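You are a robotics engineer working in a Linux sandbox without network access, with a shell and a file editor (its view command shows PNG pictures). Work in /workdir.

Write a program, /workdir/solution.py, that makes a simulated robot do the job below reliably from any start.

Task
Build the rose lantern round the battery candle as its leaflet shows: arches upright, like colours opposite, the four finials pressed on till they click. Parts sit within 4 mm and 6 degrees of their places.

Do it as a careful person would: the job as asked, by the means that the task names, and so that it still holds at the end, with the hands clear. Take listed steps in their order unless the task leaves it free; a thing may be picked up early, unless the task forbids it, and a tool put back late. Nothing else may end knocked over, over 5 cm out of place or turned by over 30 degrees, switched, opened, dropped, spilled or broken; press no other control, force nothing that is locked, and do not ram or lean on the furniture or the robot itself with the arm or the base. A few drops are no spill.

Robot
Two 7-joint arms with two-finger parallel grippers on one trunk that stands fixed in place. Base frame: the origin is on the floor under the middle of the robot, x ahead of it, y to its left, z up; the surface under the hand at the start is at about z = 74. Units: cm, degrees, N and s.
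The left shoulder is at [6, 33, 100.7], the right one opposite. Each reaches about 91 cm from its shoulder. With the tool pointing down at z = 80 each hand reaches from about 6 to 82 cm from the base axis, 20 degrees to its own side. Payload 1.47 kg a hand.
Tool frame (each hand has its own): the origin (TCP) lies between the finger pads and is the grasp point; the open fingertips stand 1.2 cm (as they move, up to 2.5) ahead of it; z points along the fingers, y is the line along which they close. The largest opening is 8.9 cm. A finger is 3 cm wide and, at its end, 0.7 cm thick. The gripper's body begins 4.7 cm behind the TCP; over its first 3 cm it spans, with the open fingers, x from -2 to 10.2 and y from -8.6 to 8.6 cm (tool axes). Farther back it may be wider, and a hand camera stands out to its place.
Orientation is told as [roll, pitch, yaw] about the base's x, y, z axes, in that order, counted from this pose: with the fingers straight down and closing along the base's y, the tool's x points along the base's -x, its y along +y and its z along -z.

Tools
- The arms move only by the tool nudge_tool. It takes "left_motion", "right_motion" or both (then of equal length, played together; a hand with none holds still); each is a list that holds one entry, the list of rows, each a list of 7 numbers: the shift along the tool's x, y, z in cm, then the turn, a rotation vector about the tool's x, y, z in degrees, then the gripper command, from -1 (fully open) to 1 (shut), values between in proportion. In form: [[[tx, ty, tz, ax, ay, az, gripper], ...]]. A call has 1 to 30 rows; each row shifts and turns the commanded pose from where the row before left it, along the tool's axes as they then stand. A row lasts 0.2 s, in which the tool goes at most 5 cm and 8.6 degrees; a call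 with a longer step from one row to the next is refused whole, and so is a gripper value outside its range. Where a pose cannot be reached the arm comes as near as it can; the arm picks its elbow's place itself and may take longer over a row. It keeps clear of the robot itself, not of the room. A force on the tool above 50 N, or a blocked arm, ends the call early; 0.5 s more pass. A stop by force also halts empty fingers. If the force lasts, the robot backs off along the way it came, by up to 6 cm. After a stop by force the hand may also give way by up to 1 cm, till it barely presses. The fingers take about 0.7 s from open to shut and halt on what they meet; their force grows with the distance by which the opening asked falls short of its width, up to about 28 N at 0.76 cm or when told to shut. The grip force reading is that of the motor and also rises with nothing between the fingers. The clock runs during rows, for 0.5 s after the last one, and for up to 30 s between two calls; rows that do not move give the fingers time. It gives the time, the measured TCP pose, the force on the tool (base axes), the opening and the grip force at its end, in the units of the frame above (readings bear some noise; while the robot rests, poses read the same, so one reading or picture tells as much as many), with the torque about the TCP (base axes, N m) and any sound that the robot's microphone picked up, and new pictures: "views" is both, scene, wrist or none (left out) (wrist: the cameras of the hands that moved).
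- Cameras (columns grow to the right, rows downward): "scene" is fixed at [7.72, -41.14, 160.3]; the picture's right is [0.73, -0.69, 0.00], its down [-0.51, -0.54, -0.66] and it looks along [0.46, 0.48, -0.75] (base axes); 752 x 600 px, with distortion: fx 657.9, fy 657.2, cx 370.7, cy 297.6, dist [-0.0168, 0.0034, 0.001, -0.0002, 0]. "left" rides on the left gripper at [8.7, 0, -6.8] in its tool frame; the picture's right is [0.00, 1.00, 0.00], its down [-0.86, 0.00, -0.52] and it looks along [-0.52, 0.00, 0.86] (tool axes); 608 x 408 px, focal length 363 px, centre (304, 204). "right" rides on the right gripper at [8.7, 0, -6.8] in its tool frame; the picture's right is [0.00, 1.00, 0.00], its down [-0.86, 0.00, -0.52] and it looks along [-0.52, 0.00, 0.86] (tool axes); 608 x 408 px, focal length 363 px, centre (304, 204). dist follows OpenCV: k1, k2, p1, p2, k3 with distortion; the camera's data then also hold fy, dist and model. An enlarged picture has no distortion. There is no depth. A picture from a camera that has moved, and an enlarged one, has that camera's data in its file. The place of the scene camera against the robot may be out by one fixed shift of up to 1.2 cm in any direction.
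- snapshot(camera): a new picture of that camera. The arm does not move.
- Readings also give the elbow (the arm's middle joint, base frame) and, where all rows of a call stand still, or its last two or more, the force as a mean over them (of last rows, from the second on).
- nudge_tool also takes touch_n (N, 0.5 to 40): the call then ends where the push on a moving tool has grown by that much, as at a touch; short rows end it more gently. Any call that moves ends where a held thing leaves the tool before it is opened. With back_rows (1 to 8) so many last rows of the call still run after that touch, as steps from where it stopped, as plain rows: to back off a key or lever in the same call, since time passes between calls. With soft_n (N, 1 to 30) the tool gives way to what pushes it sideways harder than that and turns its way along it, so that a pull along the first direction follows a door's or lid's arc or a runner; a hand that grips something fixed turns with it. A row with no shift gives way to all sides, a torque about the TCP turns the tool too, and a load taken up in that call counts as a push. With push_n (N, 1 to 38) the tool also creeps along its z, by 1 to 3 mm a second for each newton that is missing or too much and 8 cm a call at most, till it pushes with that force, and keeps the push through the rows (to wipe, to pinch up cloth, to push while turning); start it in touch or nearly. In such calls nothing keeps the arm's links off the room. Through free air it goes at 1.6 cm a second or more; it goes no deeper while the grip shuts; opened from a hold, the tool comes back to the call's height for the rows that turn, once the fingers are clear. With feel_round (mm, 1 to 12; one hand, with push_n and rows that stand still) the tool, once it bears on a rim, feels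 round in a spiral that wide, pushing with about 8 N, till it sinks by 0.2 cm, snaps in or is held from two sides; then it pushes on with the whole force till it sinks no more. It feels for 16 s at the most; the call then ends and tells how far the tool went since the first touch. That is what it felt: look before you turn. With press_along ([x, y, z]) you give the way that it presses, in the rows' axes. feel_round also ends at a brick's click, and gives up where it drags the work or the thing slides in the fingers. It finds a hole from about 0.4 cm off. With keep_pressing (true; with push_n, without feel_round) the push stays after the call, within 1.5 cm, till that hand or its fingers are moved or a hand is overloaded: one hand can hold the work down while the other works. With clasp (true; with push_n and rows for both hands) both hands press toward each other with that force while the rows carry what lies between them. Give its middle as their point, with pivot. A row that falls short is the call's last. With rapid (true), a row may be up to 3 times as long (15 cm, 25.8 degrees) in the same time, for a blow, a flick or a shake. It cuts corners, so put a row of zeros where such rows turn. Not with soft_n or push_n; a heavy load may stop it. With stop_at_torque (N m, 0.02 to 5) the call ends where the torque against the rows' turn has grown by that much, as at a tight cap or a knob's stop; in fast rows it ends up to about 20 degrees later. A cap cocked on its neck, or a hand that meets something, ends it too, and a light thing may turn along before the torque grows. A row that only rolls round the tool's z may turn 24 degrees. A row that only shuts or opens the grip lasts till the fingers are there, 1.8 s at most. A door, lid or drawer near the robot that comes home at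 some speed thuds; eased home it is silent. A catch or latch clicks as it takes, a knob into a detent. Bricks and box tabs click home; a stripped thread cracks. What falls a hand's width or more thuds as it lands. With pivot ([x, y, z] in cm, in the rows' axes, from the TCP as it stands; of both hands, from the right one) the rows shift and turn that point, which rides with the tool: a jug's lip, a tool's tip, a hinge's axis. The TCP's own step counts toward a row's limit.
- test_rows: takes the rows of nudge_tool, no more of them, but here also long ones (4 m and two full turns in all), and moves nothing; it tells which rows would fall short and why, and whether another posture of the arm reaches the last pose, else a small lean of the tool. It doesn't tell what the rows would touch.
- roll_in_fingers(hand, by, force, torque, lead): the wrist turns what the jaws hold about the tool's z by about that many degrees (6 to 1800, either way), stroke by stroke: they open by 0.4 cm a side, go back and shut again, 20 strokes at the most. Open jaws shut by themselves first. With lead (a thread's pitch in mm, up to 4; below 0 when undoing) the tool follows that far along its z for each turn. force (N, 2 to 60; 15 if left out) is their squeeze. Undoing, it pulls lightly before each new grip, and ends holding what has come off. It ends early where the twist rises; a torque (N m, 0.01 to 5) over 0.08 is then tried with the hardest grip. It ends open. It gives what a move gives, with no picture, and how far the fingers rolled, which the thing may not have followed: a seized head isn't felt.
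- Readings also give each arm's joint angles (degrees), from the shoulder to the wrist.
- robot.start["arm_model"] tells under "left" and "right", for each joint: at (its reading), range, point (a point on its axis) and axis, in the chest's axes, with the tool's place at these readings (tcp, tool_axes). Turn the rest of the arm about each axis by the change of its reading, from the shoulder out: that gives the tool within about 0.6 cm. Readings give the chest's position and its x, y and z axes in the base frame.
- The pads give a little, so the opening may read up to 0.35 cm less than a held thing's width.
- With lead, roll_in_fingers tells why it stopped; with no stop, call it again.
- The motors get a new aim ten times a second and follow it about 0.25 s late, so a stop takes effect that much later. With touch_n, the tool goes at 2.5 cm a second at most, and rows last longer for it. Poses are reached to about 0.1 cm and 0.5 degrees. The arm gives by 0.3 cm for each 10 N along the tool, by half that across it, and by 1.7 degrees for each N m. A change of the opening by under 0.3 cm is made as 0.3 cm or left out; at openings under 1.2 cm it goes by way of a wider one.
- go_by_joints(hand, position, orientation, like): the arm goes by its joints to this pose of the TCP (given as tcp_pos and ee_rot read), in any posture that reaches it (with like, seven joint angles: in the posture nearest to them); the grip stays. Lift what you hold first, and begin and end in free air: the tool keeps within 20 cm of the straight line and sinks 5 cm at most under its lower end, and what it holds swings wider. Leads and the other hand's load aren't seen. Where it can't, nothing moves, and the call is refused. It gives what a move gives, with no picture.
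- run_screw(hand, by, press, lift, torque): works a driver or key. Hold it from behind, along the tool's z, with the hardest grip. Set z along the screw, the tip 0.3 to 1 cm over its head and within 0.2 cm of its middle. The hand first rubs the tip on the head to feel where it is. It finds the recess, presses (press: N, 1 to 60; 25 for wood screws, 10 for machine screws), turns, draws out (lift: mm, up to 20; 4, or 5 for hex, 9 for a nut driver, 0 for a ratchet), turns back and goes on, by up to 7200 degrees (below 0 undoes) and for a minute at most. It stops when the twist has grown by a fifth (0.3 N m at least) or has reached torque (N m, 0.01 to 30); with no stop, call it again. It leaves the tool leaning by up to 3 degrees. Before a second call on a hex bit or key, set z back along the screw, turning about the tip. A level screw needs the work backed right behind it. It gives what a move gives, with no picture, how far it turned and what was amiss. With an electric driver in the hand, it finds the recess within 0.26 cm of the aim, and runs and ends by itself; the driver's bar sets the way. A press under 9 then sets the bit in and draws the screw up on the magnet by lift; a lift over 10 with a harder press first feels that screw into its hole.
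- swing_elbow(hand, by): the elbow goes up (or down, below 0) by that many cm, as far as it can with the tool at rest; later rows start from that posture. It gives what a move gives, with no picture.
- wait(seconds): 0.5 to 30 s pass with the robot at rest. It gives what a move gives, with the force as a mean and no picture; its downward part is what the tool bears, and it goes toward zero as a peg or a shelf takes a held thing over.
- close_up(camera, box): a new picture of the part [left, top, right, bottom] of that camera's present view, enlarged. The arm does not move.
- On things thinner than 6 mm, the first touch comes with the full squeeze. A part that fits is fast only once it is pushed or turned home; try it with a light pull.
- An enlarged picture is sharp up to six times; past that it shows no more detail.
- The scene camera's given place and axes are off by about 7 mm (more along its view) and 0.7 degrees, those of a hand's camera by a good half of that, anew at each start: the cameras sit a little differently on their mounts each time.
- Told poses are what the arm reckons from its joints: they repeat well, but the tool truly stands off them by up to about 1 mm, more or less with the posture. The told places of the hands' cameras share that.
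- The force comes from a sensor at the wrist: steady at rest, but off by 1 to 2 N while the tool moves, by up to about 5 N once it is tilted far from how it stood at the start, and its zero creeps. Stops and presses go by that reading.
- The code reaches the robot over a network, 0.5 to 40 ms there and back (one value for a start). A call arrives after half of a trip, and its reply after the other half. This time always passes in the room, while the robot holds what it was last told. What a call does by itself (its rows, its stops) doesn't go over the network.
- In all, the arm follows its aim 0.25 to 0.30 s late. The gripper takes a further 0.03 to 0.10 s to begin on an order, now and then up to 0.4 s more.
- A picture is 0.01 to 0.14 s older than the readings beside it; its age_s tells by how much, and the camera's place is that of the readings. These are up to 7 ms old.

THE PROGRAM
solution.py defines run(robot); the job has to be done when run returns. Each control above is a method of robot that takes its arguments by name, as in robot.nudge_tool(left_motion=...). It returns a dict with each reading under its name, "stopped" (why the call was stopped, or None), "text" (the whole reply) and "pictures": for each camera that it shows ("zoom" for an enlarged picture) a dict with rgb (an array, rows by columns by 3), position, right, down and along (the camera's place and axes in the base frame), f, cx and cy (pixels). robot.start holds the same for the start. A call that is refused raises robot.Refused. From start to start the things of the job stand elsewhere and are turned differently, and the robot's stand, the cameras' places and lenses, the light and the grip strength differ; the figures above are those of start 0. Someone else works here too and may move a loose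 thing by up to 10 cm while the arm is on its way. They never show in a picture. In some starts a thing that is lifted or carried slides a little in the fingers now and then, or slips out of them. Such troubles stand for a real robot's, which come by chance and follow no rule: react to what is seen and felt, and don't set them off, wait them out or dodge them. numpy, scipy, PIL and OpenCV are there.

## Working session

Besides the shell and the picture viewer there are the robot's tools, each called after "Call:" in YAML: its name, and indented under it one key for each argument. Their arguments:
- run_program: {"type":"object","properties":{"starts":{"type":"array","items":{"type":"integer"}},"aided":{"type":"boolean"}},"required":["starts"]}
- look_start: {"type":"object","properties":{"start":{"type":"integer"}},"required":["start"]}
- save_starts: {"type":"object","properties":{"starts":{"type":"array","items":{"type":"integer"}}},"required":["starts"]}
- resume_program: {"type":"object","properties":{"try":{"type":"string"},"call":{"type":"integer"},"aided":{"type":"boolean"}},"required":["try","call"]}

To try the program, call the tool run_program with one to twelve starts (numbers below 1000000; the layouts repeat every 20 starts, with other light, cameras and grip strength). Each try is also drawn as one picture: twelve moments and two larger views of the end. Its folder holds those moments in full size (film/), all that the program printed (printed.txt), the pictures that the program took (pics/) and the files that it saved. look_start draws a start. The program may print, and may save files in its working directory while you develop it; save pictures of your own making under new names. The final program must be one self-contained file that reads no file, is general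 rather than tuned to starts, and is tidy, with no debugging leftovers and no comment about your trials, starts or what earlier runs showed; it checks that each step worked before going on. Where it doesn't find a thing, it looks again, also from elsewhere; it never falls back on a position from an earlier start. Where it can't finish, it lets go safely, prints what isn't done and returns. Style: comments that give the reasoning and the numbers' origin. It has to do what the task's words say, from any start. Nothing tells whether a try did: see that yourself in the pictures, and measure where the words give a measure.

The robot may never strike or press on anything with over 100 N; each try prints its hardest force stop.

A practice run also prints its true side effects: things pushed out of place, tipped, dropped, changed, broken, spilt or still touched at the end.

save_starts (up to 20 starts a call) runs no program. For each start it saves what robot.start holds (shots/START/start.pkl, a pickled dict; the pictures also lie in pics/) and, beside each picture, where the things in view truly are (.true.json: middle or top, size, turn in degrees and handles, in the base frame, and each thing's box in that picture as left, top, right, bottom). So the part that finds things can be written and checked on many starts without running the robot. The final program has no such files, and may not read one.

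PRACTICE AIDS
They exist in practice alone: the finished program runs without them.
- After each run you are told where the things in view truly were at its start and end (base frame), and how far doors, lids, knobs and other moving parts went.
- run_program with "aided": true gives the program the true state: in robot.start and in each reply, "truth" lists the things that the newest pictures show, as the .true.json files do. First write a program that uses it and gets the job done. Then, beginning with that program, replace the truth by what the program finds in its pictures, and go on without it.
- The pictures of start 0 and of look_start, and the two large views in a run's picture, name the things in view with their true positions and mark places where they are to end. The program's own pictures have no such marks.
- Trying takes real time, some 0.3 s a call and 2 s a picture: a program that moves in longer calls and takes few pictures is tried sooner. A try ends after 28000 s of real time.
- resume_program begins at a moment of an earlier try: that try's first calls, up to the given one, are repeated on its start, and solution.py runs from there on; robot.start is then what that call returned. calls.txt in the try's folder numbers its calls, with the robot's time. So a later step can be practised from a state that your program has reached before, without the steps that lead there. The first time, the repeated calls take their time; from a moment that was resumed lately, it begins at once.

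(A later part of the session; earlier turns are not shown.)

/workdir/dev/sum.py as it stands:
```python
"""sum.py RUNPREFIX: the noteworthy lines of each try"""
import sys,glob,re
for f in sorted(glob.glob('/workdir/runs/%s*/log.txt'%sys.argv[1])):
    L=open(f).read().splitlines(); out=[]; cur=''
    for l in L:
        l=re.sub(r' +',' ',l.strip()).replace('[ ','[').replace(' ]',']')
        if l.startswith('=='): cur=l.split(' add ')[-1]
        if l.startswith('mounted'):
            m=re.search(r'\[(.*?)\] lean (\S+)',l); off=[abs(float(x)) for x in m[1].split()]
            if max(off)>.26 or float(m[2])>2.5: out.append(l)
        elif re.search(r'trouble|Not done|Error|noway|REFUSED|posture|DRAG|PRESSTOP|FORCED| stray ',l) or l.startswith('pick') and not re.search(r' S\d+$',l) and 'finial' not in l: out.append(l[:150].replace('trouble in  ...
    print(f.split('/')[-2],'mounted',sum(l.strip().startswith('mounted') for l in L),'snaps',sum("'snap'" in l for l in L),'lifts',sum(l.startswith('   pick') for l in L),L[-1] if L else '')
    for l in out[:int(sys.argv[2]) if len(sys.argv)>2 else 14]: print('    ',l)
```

Call:
run_program:
  starts: [0,1,2,3,5,6,7,9]
  aided: true

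```text
start 0: the program ran to its end; ended at 328 s after 160 calls; force stops 0; side effects: none; picture: runs/030_start0/film.png
truly, at the start (base frame, cm): lantern plinth middle [50.5, -1.0, 75.2], turned -173.0 degrees; grooved post middle [50.0, 12.0, 81.3], turned -90.0 degrees; red window panel middle [50.2, 22.0, 79.5], turned -90.0 degrees; grooved post middle [55.0, 12.0, 81.3], turned -90.0 degrees; green window panel middle [55.2, 22.0, 79.5], turned -90.0 degrees; grooved post middle [60.0, 12.0, 81.3], turned -90.0 degrees; red window panel middle [60.2, 22.0, 79.5], turned -90.0 degrees; grooved post middle [65.0, 12.0, 81.3], turned -90.0 degrees; green window panel middle [65.2, 22.0, 79.5], turned -90.0 degrees; lantern crown middle [62.0, -21.8, 75.6], turned -90.0 degrees; battery candle middle [60.2, -33.3, 76.3], turned -43.0 degrees; finial middle [41.1, -23.7, 74.8], turned 119.0 degrees; finial middle [52.5, -22.8, 75.2], turned 160.0 degrees; finial middle [53.7, -31.9, 75.2], turned 35.0 degrees; finial middle [48.9, -30.6, 75.2], turned 65.0 degrees; lantern parts tray middle [58.0, -25.3, 74.6], turned -90.0 degrees
truly, at the end (base frame, cm): lantern plinth middle [50.5, -1.0, 75.2], turned -173.0 degrees; grooved post middle [50.0, 12.0, 81.3], turned -90.0 degrees; red window panel middle [50.2, 22.0, 79.5], turned -90.0 degrees; grooved post middle [54.4, 4.0, 81.5], turned -83.0 degrees; green window panel middle [55.2, 22.0, 79.5], turned -90.0 degrees; grooved post middle [35.1, -1.4, 74.8], turned -33.0 degrees; red window panel middle [60.2, 22.0, 79.5], turned -90.0 degrees; grooved post middle [45.5, 2.9, 81.5], turned -83.0 degrees; green window panel middle [65.2, 22.0, 79.5], turned -90.0 degrees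; lantern crown middle [62.0, -21.8, 75.6], turned -90.0 degrees; battery candle middle [50.6, -1.0, 77.8], turned 84.0 degrees; finial middle [41.1, -23.7, 74.8], turned 119.0 degrees; finial middle [52.6, -22.6, 75.2], turned 71.0 degrees; finial middle [53.7, -31.7, 75.2], turned 88.0 degrees; finial middle [49.1, -30.5, 75.2], turned 18.0 degrees; panel rack middle [57.5, 18.0, 75.0], turned -90.0 degrees
[160] ^^^^^^^^^^^
  File "solution.py", line 2053, in g
    try: r=f(s,*a,**k)
           ~^^^^^^^^^^
  File "solution.py", line 1911, in fetch
    self.bring_on(part)
    ~~~~~~~~~~~~~^^^^^^
  File "solution.py", line 1889, in bring_on
    grips = STANDING_GRIPS[shape] + RAISING_GRIPS[shape] * (shape in RACKED and lean(part.pose) > 6)
                                    ~~~~~~~~~~~~~~~~~~~~~^~~~~~~~~~~~~~~~~~~~~~~~~~~~~~~~~~~~~~~~~~~
TypeError: can't multiply sequence by non-int of type 'numpy.bool'

start 1: the program ran to its end; ended at 544 s after 258 calls; force stops 0; side effects: none; picture: runs/030_start1/film.png
truly, at the start (base frame, cm): lantern plinth middle [56.1, -1.5, 75.2], turned 174.0 degrees; grooved post middle [50.0, 12.0, 81.3], turned -90.0 degrees; red window panel middle [50.2, 22.0, 79.5], turned -90.0 degrees; grooved post middle [55.0, 12.0, 81.3], turned -90.0 degrees; green window panel middle [55.2, 22.0, 79.5], turned -90.0 degrees; grooved post middle [60.0, 12.0, 81.3], turned -90.0 degrees; red window panel middle [60.2, 22.0, 79.5], turned -90.0 degrees; grooved post middle [65.0, 12.0, 81.3], turned -90.0 degrees; green window panel middle [65.2, 22.0, 79.5], turned -90.0 degrees; lantern crown middle [62.0, -21.8, 75.6], turned -90.0 degrees; battery candle middle [48.3, -34.0, 76.3], turned 150.0 degrees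; finial middle [37.8, -17.3, 74.8], turned 144.0 degrees; finial middle [53.3, -22.8, 75.2], turned 69.0 degrees; finial middle [54.4, -31.0, 75.2], turned -90.0 degrees; finial middle [68.5, -34.0, 75.2], turned 157.0 degrees; panel rack middle [57.5, 18.0, 75.0], turned -90.0 degrees
truly, at the end (base frame, cm): lantern plinth middle [56.1, -1.5, 75.2], turned 174.0 degrees; grooved post middle [50.0, 12.0, 81.3], turned -90.0 degrees; red window panel middle [50.2, 22.0, 79.5], turned -90.0 degrees; grooved post middle [55.0, 12.0, 81.3], turned -90.0 degrees; green window panel middle [55.2, 22.0, 79.5], turned -90.0 degrees; grooved post middle [60.0, 12.0, 81.3], turned -90.0 degrees; red window panel middle [60.2, 22.0, 79.5], turned -90.0 degrees; grooved post middle [65.0, 12.0, 81.3], turned -90.0 degrees; green window panel middle [65.2, 22.0, 79.5], turned -90.0 degrees; lantern crown middle [60.9, -23.3, 75.6], turned -106.0 degrees; battery candle middle [39.4, -6.6, 75.8], turned -64.0 degrees; finial middle [37.8, -17.3, 74.8], turned 144.0 degrees; finial middle [51.0, -30.9, 75.2], turned 180.0 degrees; finial middle [64.4, -36.2, 75.2], turned 100.0 degrees; folded cream t-shirt middle [55.5, -50.4, 77.1], turned -89.0 degrees; folded cream t-shirt middle [56.5, -50.0, 75.0], turned -91.0 degrees
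[258] Not done: candle, post, post, post, post, red panel, red panel, green panel, green panel, crown, finial, finial, finial, finial.

start 2: the program ran to its end; ended at 456 s after 241 calls; force stops 0; side effects: none; picture: runs/030_start2/film.png
truly, at the start (base frame, cm): lantern plinth middle [51.2, -7.8, 75.2], turned -28.0 degrees; grooved post middle [50.0, 7.0, 81.3], turned -90.0 degrees; red window panel middle [50.2, 17.0, 79.5], turned -90.0 degrees; grooved post middle [55.0, 7.0, 81.3], turned -90.0 degrees; green window panel middle [55.2, 17.0, 79.5], turned -90.0 degrees; grooved post middle [60.0, 7.0, 81.3], turned -90.0 degrees; red window panel middle [60.2, 17.0, 79.5], turned -90.0 degrees; grooved post middle [65.0, 7.0, 81.3], turned -90.0 degrees; green window panel middle [65.2, 17.0, 79.5], turned -90.0 degrees; lantern crown middle [62.0, -26.8, 75.6], turned -90.0 degrees; battery candle middle [59.3, -38.7, 76.3], turned -112.0 degrees; finial middle [48.0, -21.9, 75.2], turned 21.0 degrees; finial middle [54.7, -40.2, 75.2], turned 65.0 degrees; finial middle [66.7, -39.2, 75.2], turned 104.0 degrees; finial middle [47.5, -32.1, 75.2], turned 6.0 degrees; lantern parts tray middle [58.0, -30.3, 74.6], turned -90.0 degrees
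truly, at the end (base frame, cm): lantern plinth middle [51.1, -7.8, 75.2], turned -28.0 degrees; grooved post middle [45.0, -9.7, 81.5], turned -118.0 degrees; red window panel middle [53.3, -3.9, 81.3], turned -28.0 degrees; grooved post middle [49.3, -1.7, 81.5], turned -119.0 degrees; green window panel middle [55.1, 17.0, 79.5], turned -90.0 degrees; grooved post middle [53.0, -13.9, 81.5], turned -28.0 degrees; red window panel middle [49.0, -11.8, 81.3], turned -28.0 degrees; grooved post middle [57.2, -6.0, 81.5], turned -118.0 degrees; green window panel middle [60.1, 17.4, 76.1], turned -90.0 degrees; lantern crown middle [62.0, -26.8, 75.6], turned -90.0 degrees; battery candle middle [51.2, -7.8, 77.8], turned 9.0 degrees; finial middle [47.5, -32.1, 75.2], turned 6.0 degrees; panel rack middle [57.5, 13.0, 75.0], turned -90.0 degrees; lantern leaflet middle [85.4, -7.3, 87.3], turned -92.0 degrees; folded cream t-shirt middle [55.5, -55.4, 77.1], turned -89.0 degrees
[241] ^^^^^^^^^^^
  File "solution.py", line 2053, in g
    try: r=f(s,*a,**k)
           ~^^^^^^^^^^
  File "solution.py", line 1911, in fetch
    self.bring_on(part)
    ~~~~~~~~~~~~~^^^^^^
  File "solution.py", line 1889, in bring_on
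    grips = STANDING_GRIPS[shape] + RAISING_GRIPS[shape] * (shape in RACKED and lean(part.pose) > 6)
                                    ~~~~~~~~~~~~~~~~~~~~~^~~~~~~~~~~~~~~~~~~~~~~~~~~~~~~~~~~~~~~~~~~
TypeError: can't multiply sequence by non-int of type 'numpy.bool'

start 3: the program ran to its end; ended at 902 s after 455 calls; force stops 0; side effects: none; picture: runs/030_start3/film.png
truly, at the start (base frame, cm): lantern plinth middle [57.5, -3.4, 75.2], turned -107.0 degrees; grooved post middle [55.2, 12.4, 81.3], turned -94.0 degrees; red window panel middle [56.1, 22.4, 79.5], turned -94.0 degrees; grooved post middle [60.1, 12.1, 81.3], turned -94.0 degrees; green window panel middle [61.1, 22.0, 79.5], turned -94.0 degrees; grooved post middle [65.1, 11.7, 81.3], turned -94.0 degrees; red window panel middle [66.1, 21.6, 79.5], turned -94.0 degrees; grooved post middle [70.1, 11.3, 81.3], turned -94.0 degrees; green window panel middle [71.1, 21.2, 79.5], turned -94.0 degrees; lantern crown middle [67.0, -21.8, 75.6], turned -90.0 degrees; battery candle middle [61.0, -33.9, 76.3], turned -152.0 degrees; finial middle [43.1, -15.6, 74.8], turned 100.0 degrees; finial middle [55.0, -33.9, 75.2], turned 156.0 degrees; finial middle [70.6, -33.9, 75.2], turned -169.0 degrees; finial middle [52.5, -20.6, 75.2], turned -52.0 degrees; lantern parts tray middle [63.0, -25.3, 74.6], turned -90.0 degrees
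truly, at the end (base frame, cm): lantern plinth middle [57.9, -1.7, 75.2], turned -109.0 degrees; grooved post middle [55.1, 4.1, 81.5], turned -109.0 degrees; red window panel middle [56.1, 22.4, 79.5], turned -94.0 degrees; grooved post middle [60.6, -7.4, 81.5], turned 161.0 degrees; green window panel middle [61.1, 22.0, 79.5], turned -94.0 degrees; grooved post middle [63.6, 1.1, 81.5], turned -109.0 degrees; red window panel middle [52.4, 0.6, 81.3], turned -109.0 degrees; grooved post middle [52.1, -4.4, 81.5], turned -109.0 degrees; green window panel middle [71.1, 21.2, 79.5], turned -94.0 degrees; lantern crown middle [67.0, -21.7, 75.6], turned -90.0 degrees; battery candle middle [57.9, -1.7, 77.8], turned -28.0 degrees; finial middle [54.9, -33.9, 75.2], turned 156.0 degrees; finial middle [70.5, -33.8, 75.2], turned -170.0 degrees; panel rack middle [63.1, 17.8, 75.0], turned -94.0 degrees; lantern leaflet middle [90.9, 2.7, 87.3], turned -93.0 degrees; lantern parts tray middle [63.0, -25.2, 74.6], turned -90.0 degrees
[455] ^^^^^^^^^^^
  File "solution.py", line 2053, in g
    try: r=f(s,*a,**k)
           ~^^^^^^^^^^
  File "solution.py", line 1911, in fetch
    self.bring_on(part)
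    ~~~~~~~~~~~~~^^^^^^
  File "solution.py", line 1889, in bring_on
    grips = STANDING_GRIPS[shape] + RAISING_GRIPS[shape] * (shape in RACKED and lean(part.pose) > 6)
                                    ~~~~~~~~~~~~~~~~~~~~~^~~~~~~~~~~~~~~~~~~~~~~~~~~~~~~~~~~~~~~~~~~
TypeError: can't multiply sequence by non-int of type 'numpy.bool'

start 5: the program ran to its end; ended at 274 s after 141 calls; force stops 0; side effects: none; picture: runs/030_start5/film.png
truly, at the start (base frame, cm): lantern plinth middle [51.1, -2.8, 75.2], turned 4.0 degrees; grooved post middle [50.0, 12.0, 81.3], turned -90.0 degrees; red window panel middle [50.2, 22.0, 79.5], turned -90.0 degrees; grooved post middle [55.0, 12.0, 81.3], turned -90.0 degrees; green window panel middle [55.2, 22.0, 79.5], turned -90.0 degrees; grooved post middle [60.0, 12.0, 81.3], turned -90.0 degrees; red window panel middle [60.2, 22.0, 79.5], turned -90.0 degrees; grooved post middle [65.0, 12.0, 81.3], turned -90.0 degrees; green window panel middle [65.2, 22.0, 79.5], turned -90.0 degrees; lantern crown middle [62.0, -21.8, 75.6], turned -90.0 degrees; battery candle middle [56.5, -32.1, 76.3], turned -1.0 degrees; finial middle [50.5, -22.8, 75.6], turned -90.0 degrees; finial middle [69.0, -31.6, 75.2], turned 46.0 degrees; finial middle [47.5, -19.1, 75.2], turned 5.0 degrees; panel rack middle [57.5, 18.0, 75.0], turned -90.0 degrees; lantern parts tray middle [58.0, -25.3, 74.6], turned -90.0 degrees
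truly, at the end (base frame, cm): lantern plinth middle [51.1, -2.8, 75.2], turned 4.0 degrees; grooved post middle [50.0, 12.0, 81.3], turned -90.0 degrees; red window panel middle [50.2, 22.0, 79.5], turned -90.0 degrees; grooved post middle [55.3, 2.0, 81.5], turned -86.0 degrees; green window panel middle [55.2, 22.0, 79.5], turned -90.0 degrees; grooved post middle [46.3, 1.4, 81.5], turned -86.0 degrees; red window panel middle [60.2, 22.0, 79.5], turned -90.0 degrees; grooved post middle [59.6, -3.2, 80.7], turned 177.0 degrees; green window panel middle [65.2, 22.0, 79.5], turned -90.0 degrees; lantern crown middle [62.0, -21.8, 75.6], turned -90.0 degrees; battery candle middle [51.2, -2.7, 77.8], turned -27.0 degrees; finial middle [38.7, -23.6, 74.8], turned -147.0 degrees; finial middle [50.5, -22.8, 75.6], turned -90.0 degrees; finial middle [69.0, -31.6, 75.2], turned 46.0 degrees; finial middle [47.5, -19.1, 75.2], turned 5.0 degrees; panel rack middle [57.5, 18.0, 75.0], turned -90.0 degrees
[141] ^^^^^^^^^^^
  File "solution.py", line 2053, in g
    try: r=f(s,*a,**k)
           ~^^^^^^^^^^
  File "solution.py", line 1911, in fetch
    self.bring_on(part)
    ~~~~~~~~~~~~~^^^^^^
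  File "solution.py", line 1889, in bring_on
    grips = STANDING_GRIPS[shape] + RAISING_GRIPS[shape] * (shape in RACKED and lean(part.pose) > 6)
                                    ~~~~~~~~~~~~~~~~~~~~~^~~~~~~~~~~~~~~~~~~~~~~~~~~~~~~~~~~~~~~~~~~
TypeError: can't multiply sequence by non-int of type 'numpy.bool'

start 6: the program ran to its end; ended at 502 s after 266 calls; force stops 0; side effects: none; picture: runs/030_start6/film.png
truly, at the start (base frame, cm): lantern plinth middle [64.5, 6.6, 75.2], turned 109.0 degrees; grooved post middle [50.0, 22.0, 81.3], turned -90.0 degrees; red window panel middle [50.2, 32.0, 79.5], turned -90.0 degrees; grooved post middle [55.0, 22.0, 81.3], turned -90.0 degrees; green window panel middle [55.2, 32.0, 79.5], turned -90.0 degrees; grooved post middle [60.0, 22.0, 81.3], turned -90.0 degrees; red window panel middle [60.2, 32.0, 79.5], turned -90.0 degrees; grooved post middle [65.0, 22.0, 81.3], turned -90.0 degrees; green window panel middle [65.2, 32.0, 79.5], turned -90.0 degrees; lantern crown middle [62.0, -11.8, 75.6], turned -90.0 degrees; battery candle middle [63.4, -24.2, 76.3], turned 159.0 degrees; finial middle [39.6, -8.7, 74.8], turned 4.0 degrees; finial middle [55.8, -24.8, 75.2], turned 84.0 degrees; finial middle [47.4, -8.7, 75.2], turned -28.0 degrees; finial middle [49.1, -21.4, 75.2], turned -1.0 degrees; panel rack middle [57.5, 28.0, 75.0], turned -90.0 degrees
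truly, at the end (base frame, cm): lantern plinth middle [64.5, 6.6, 75.2], turned 109.0 degrees; grooved post middle [70.2, 3.8, 81.5], turned -71.0 degrees; red window panel middle [60.2, 5.1, 81.3], turned -72.0 degrees; grooved post middle [61.7, 0.9, 81.5], turned -161.0 degrees; green window panel middle [55.2, 32.0, 79.5], turned -90.0 degrees; grooved post middle [58.8, 9.4, 81.5], turned -72.0 degrees; red window panel middle [68.7, 7.9, 81.3], turned -71.0 degrees; grooved post middle [67.4, 12.2, 81.5], turned -71.0 degrees; green window panel middle [63.7, 14.3, 78.3], turned 28.0 degrees; lantern crown middle [62.0, -11.8, 75.6], turned -90.0 degrees; battery candle middle [64.6, 6.6, 77.8], turned 117.0 degrees; finial middle [39.6, -8.7, 74.8], turned 4.0 degrees; finial middle [55.8, -24.8, 75.2], turned 84.0 degrees; finial middle [47.4, -8.7, 75.2], turned -28.0 degrees; finial middle [49.1, -21.4, 75.2], turned -1.0 degrees; panel rack middle [57.5, 28.0, 75.0], turned -90.0 degrees
[266] ^^^^^^^^^^^
  File "solution.py", line 2053, in g
    try: r=f(s,*a,**k)
           ~^^^^^^^^^^
  File "solution.py", line 1911, in fetch
    self.bring_on(part)
    ~~~~~~~~~~~~~^^^^^^
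  File "solution.py", line 1889, in bring_on
    grips = STANDING_GRIPS[shape] + RAISING_GRIPS[shape] * (shape in RACKED and lean(part.pose) > 6)
                                    ~~~~~~~~~~~~~~~~~~~~~^~~~~~~~~~~~~~~~~~~~~~~~~~~~~~~~~~~~~~~~~~~
TypeError: can't multiply sequence by non-int of type 'numpy.bool'

start 7: the program ran to its end; ended at 522 s after 270 calls; force stops 0; side effects: none; picture: runs/030_start7/film.png
truly, at the start (base frame, cm): lantern plinth middle [56.0, 1.6, 75.2], turned -35.0 degrees; grooved post middle [50.3, 17.9, 81.3], turned -95.0 degrees; red window panel middle [51.4, 27.9, 79.5], turned -95.0 degrees; grooved post middle [55.3, 17.5, 81.3], turned -95.0 degrees; green window panel middle [56.4, 27.4, 79.5], turned -95.0 degrees; grooved post middle [60.3, 17.0, 81.3], turned -95.0 degrees; red window panel middle [61.4, 27.0, 79.5], turned -95.0 degrees; grooved post middle [65.2, 16.6, 81.3], turned -95.0 degrees; green window panel middle [66.3, 26.5, 79.5], turned -95.0 degrees; lantern crown middle [62.0, -16.8, 75.6], turned -90.0 degrees; battery candle middle [51.6, -27.4, 76.3], turned -14.0 degrees; finial middle [39.6, -22.1, 74.8], turned -139.0 degrees; finial middle [50.8, -22.1, 75.2], turned -75.0 degrees; finial middle [56.6, -25.9, 75.2], turned 13.0 degrees; finial middle [68.7, -27.0, 75.2], turned 139.0 degrees; panel rack middle [58.3, 23.2, 75.0], turned -95.0 degrees
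truly, at the end (base frame, cm): lantern plinth middle [56.1, 1.7, 75.2], turned -34.0 degrees; grooved post middle [54.9, 8.0, 81.5], turned -124.0 degrees; red window panel middle [59.8, -0.8, 81.3], turned 55.0 degrees; grooved post middle [62.3, 2.9, 81.5], turned -124.0 degrees; green window panel middle [56.1, 27.3, 79.5], turned -95.0 degrees; grooved post middle [57.2, -4.5, 81.5], turned -125.0 degrees; red window panel middle [52.4, 4.3, 81.3], turned 55.0 degrees; grooved post middle [49.8, 0.6, 81.5], turned -124.0 degrees; green window panel middle [66.3, 26.5, 79.5], turned -95.0 degrees; lantern crown middle [62.0, -16.8, 75.6], turned -90.0 degrees; battery candle middle [56.1, 1.8, 77.8], turned -49.0 degrees; finial middle [39.6, -22.1, 74.8], turned -139.0 degrees; finial middle [68.7, -26.7, 75.2], turned 86.0 degrees; panel rack middle [58.3, 23.2, 75.0], turned -95.0 degrees; folded cream t-shirt middle [55.5, -45.4, 77.1], turned -89.0 degrees; lantern leaflet middle [87.2, 3.6, 87.3], turned -88.0 degrees
[270] ^^^^^^^^^^^
  File "solution.py", line 2053, in g
    try: r=f(s,*a,**k)
           ~^^^^^^^^^^
  File "solution.py", line 1911, in fetch
    self.bring_on(part)
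    ~~~~~~~~~~~~~^^^^^^
  File "solution.py", line 1889, in bring_on
    grips = STANDING_GRIPS[shape] + RAISING_GRIPS[shape] * (shape in RACKED and lean(part.pose) > 6)
                                    ~~~~~~~~~~~~~~~~~~~~~^~~~~~~~~~~~~~~~~~~~~~~~~~~~~~~~~~~~~~~~~~~
TypeError: can't multiply sequence by non-int of type 'numpy.bool'

start 9: the program ran to its end; ended at 201 s after 104 calls; force stops 0; side effects: none; picture: runs/030_start9/film.png
truly, at the start (base frame, cm): lantern plinth middle [70.1, -14.1, 75.2], turned 78.0 degrees; grooved post middle [60.0, 2.0, 81.3], turned -90.0 degrees; red window panel middle [60.2, 12.0, 79.5], turned -90.0 degrees; grooved post middle [65.0, 2.0, 81.3], turned -90.0 degrees; green window panel middle [65.2, 12.0, 79.5], turned -90.0 degrees; grooved post middle [70.0, 2.0, 81.3], turned -90.0 degrees; red window panel middle [70.2, 12.0, 79.5], turned -90.0 degrees; grooved post middle [75.0, 2.0, 81.3], turned -90.0 degrees; green window panel middle [75.2, 12.0, 79.5], turned -90.0 degrees; lantern crown middle [72.0, -31.8, 75.6], turned -90.0 degrees; battery candle middle [78.3, -44.6, 76.3], turned -147.0 degrees; finial middle [63.3, -26.2, 75.2], turned -125.0 degrees; finial middle [73.0, -42.8, 75.2], turned 15.0 degrees; finial middle [65.6, -45.0, 75.2], turned 46.0 degrees; finial middle [64.5, -41.6, 75.2], turned 26.0 degrees; lantern parts tray middle [68.0, -35.3, 74.6], turned -90.0 degrees
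truly, at the end (base frame, cm): lantern plinth middle [70.1, -14.1, 75.2], turned 78.0 degrees; grooved post middle [60.0, 2.0, 81.3], turned -90.0 degrees; red window panel middle [60.2, 12.0, 79.5], turned -90.0 degrees; grooved post middle [61.0, -19.2, 75.5], turned -90.0 degrees; green window panel middle [65.2, 12.0, 79.5], turned -90.0 degrees; grooved post middle [70.0, 2.0, 81.3], turned -90.0 degrees; red window panel middle [70.2, 12.0, 79.5], turned -90.0 degrees; grooved post middle [75.0, 2.0, 81.3], turned -90.0 degrees; green window panel middle [75.2, 12.0, 79.5], turned -90.0 degrees; lantern crown middle [72.1, -31.9, 75.6], turned -90.0 degrees; battery candle middle [70.2, -14.1, 77.8], turned -159.0 degrees; finial middle [63.3, -26.1, 75.2], turned 144.0 degrees; finial middle [73.0, -42.7, 75.2], turned 104.0 degrees; finial middle [65.7, -44.9, 75.2], turned 92.0 degrees; finial middle [64.7, -41.5, 75.2], turned 71.0 degrees; lantern parts tray middle [68.1, -35.4, 74.6], turned -90.0 degrees
[104] ^^^^^^^^^^^
  File "solution.py", line 2053, in g
    try: r=f(s,*a,**k)
           ~^^^^^^^^^^
  File "solution.py", line 1911, in fetch
    self.bring_on(part)
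    ~~~~~~~~~~~~~^^^^^^
  File "solution.py", line 1889, in bring_on
    grips = STANDING_GRIPS[shape] + RAISING_GRIPS[shape] * (shape in RACKED and lean(part.pose) > 6)
                                    ~~~~~~~~~~~~~~~~~~~~~^~~~~~~~~~~~~~~~~~~~~~~~~~~~~~~~~~~~~~~~~~~
TypeError: can't multiply sequence by non-int of type 'numpy.bool'
```

```bash
cd /workdir && python dev/sum.py 030 | head -150; wc -l src/*.py
```

```text
030_start0 mounted 3 snaps 0 lifts 4 cpu 87 s
     [114] FORCED post [46.7 -6. 79.3]
     [114] !mount: forced
     [131] stray post post?(44.5,-17.8,95.0|L43 h-59) 22+11 39+25 58+22 31+22 true err [-1.03 -20.71 13.53] tilt 0
     [138] stray post None 0+-59 0+-63 4+-75 0+-58
     [138] !examine: the post isn't where it was seen
     [152] stray post post?(37.3,-2.2,75.1|L95 h-15) 57+18 57+18 51+24 62+7 true err [2.21 -0.77 0.33] tilt 90
     [160] stray post post?(32.8,-0.9,74.8|L90 h165) 88+76 62+63 60+64 63+62 true err [-2.27 0.54 -0.04] tilt 90
     TypeError: can't multiply sequence by non-int of type 'numpy.bool'
030_start1 mounted 0 snaps 0 lifts 3 cpu 183 s
     [60] FORCED candle [56.2 -11.5 81.3]
     [60] !mount: forced
     [77] stray candle None 0+48 29+13 0+35 10+-7
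     [77] !add: no candle is to be seen
     [91] stray candle candle?(54.5,-15.7,77.2|L4 h-137) 18+30 19+27 55+22 49+-125 true err [-0.72 0.17 1.51] tilt 133
     [97] stray candle candle?(55.2,-16.0,75.6|L130 h-25) 95+28 41+28 43+24 22+-50 true err [-0. -0.09 -0.05] tilt 133
     pick right candle(55.2,-16.0,75.6|L130 h-25) tool yaw -24 tilt 40 C0
     [120] stray candle candle?(39.4,-6.8,75.8|L90 h-154) 58+71 0+11 0+0 23+-62 true err [0.01 -0.16 0.05] tilt 92
     pick left candle(39.4,-6.8,75.8|L90 h-154) tool yaw -154 tilt 60 R0
     [127] !travel: the left hand has no free way
     noway left [35.2 -8.8 96.8] -> [35.2 -8.7 78.7] yaw -154 tilt 60 [82. 17. -4. 110. -58. 82. 128.] [89. 38. -14. 111. -57. 65. 143.]
     [145] stray candle None 0+35 0+35 0+35 12+-15
     [145] !add: no candle is to be seen
     [159] stray candle None 0+47 0+46 0+47 16+-21
030_start2 mounted 7 snaps 0 lifts 8 cpu 89 s
     [212] FORCED green [59.4 18.5 87.2]
     [212] !mount: forced
     [229] stray green green?(60.0,17.4,76.1|L90 h179) 93+73 36+-9 21+-40 78+59 true err [-0.07 -0.01 0.03] tilt 90
     [241] stray green green?(60.0,17.3,76.2|L89 h179) 98+74 0+0 0+0 84+60 true err [-0.06 -0.06 0.1] tilt 90
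     TypeError: can't multiply sequence by non-int of type 'numpy.bool'
030_start3 mounted 5 snaps 0 lifts 14 cpu 194 s
     [59] FORCED candle [61. -34. 81.1]
     [59] !mount: forced
     [86] FORCED candle [59.1 -7.4 83.]
     [86] !mount: forced
     [113] FORCED candle [57.4 -5.9 83.1]
     [113] !mount: forced
     [139] FORCED candle [56.3 -15.8 81.1]
     [139] !mount: forced
     [166] FORCED candle [57.6 -13.6 81.3]
     [166] !mount: forced
     [193] FORCED candle [57.6 -7.1 82.8]
     [193] !mount: forced
     [210] stray candle candle?(55.1,-12.0,76.3|L10 h89) 76+50 78+50 26+-20 40+20 true err [0.05 -0.38 -0.09] tilt 21
     [216] stray candle candle?(55.1,-11.8,76.3|L21 h90) 93+60 0+-5 45+1 true err [0.05 -0.2 -0.1] tilt 21
030_start5 mounted 3 snaps 0 lifts 4 cpu 67 s
     [116] FORCED post [55.8 -7. 79.3]
     [116] !mount: forced
     [134] stray post post?(59.6,-3.3,83.1|-181) 82+68 69+65 67+62 62+47 true err [0.01 -0.12 2.38] tilt 0
     [141] stray post post?(59.7,-3.4,83.0|-183) 97+79 74+71 0+0 74+71 true err [0.15 -0.16 2.34] tilt 0
     TypeError: can't multiply sequence by non-int of type 'numpy.bool'
030_start6 mounted 7 snaps 0 lifts 9 cpu 107 s
     [140] FORCED post [48.1 14.7 86.6]
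     [140] !mount: forced
     [240] FORCED green [63. 10.7 90.6]
     [240] !mount: forced
     [256] stray green green?(63.7,14.2,78.4|L31 h-61) 90+66 33+23 14+-45 80+53 true err [-0.01 -0.07 0.13] tilt 32
     [266] stray green green?(63.7,14.3,78.4|L31 h-61) 95+76 59+55 28+24 85+63 true err [0. -0.02 0.09] tilt 32
     TypeError: can't multiply sequence by non-int of type 'numpy.bool'
030_start7 mounted 7 snaps 0 lifts 9 cpu 107 s
     [105] FORCED post [61.4 8.8 85.8]
     [105] !mount: forced
     [245] FORCED green [57.4 24.6 83.9]
     [245] !mount: forced
     [261] stray green green?(56.1,27.3,79.0|85) 78+11 77+5 7+-37 56+12 true err [-0.04 -0.03 -0.51] tilt 0
     [270] stray green green?(56.1,27.2,79.1|85) 97+46 97+47 0+9 73+34 true err [-0.02 -0.07 -0.35] tilt 0
     TypeError: can't multiply sequence by non-int of type 'numpy.bool'
030_start9 mounted 1 snaps 0 lifts 2 cpu 57 s
     [82] FORCED post [58.3 -16.1 90.5]
     [82] !mount: forced
     [97] stray post post?(61.1,-21.7,75.6|L83 h-90) 81+77 75+75 73+75 62+58 true err [0.12 -2.47 0.14] tilt 84
     [104] stray post post?(61.1,-21.7,75.7|L83 h-90) 90+79 61+67 60+64 61+63 true err [0.07 -2.5 0.22] tilt 84
     TypeError: can't multiply sequence by non-int of type 'numpy.bool'
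   228 src/a_base.py
   244 src/b_hand.py
   216 src/c_shapes.py
   482 src/d_vision.py
   102 src/e_grips.py
   254 src/f_cell.py
   478 src/g_job.py
    20 src/t_survey.py
  2024 total
```

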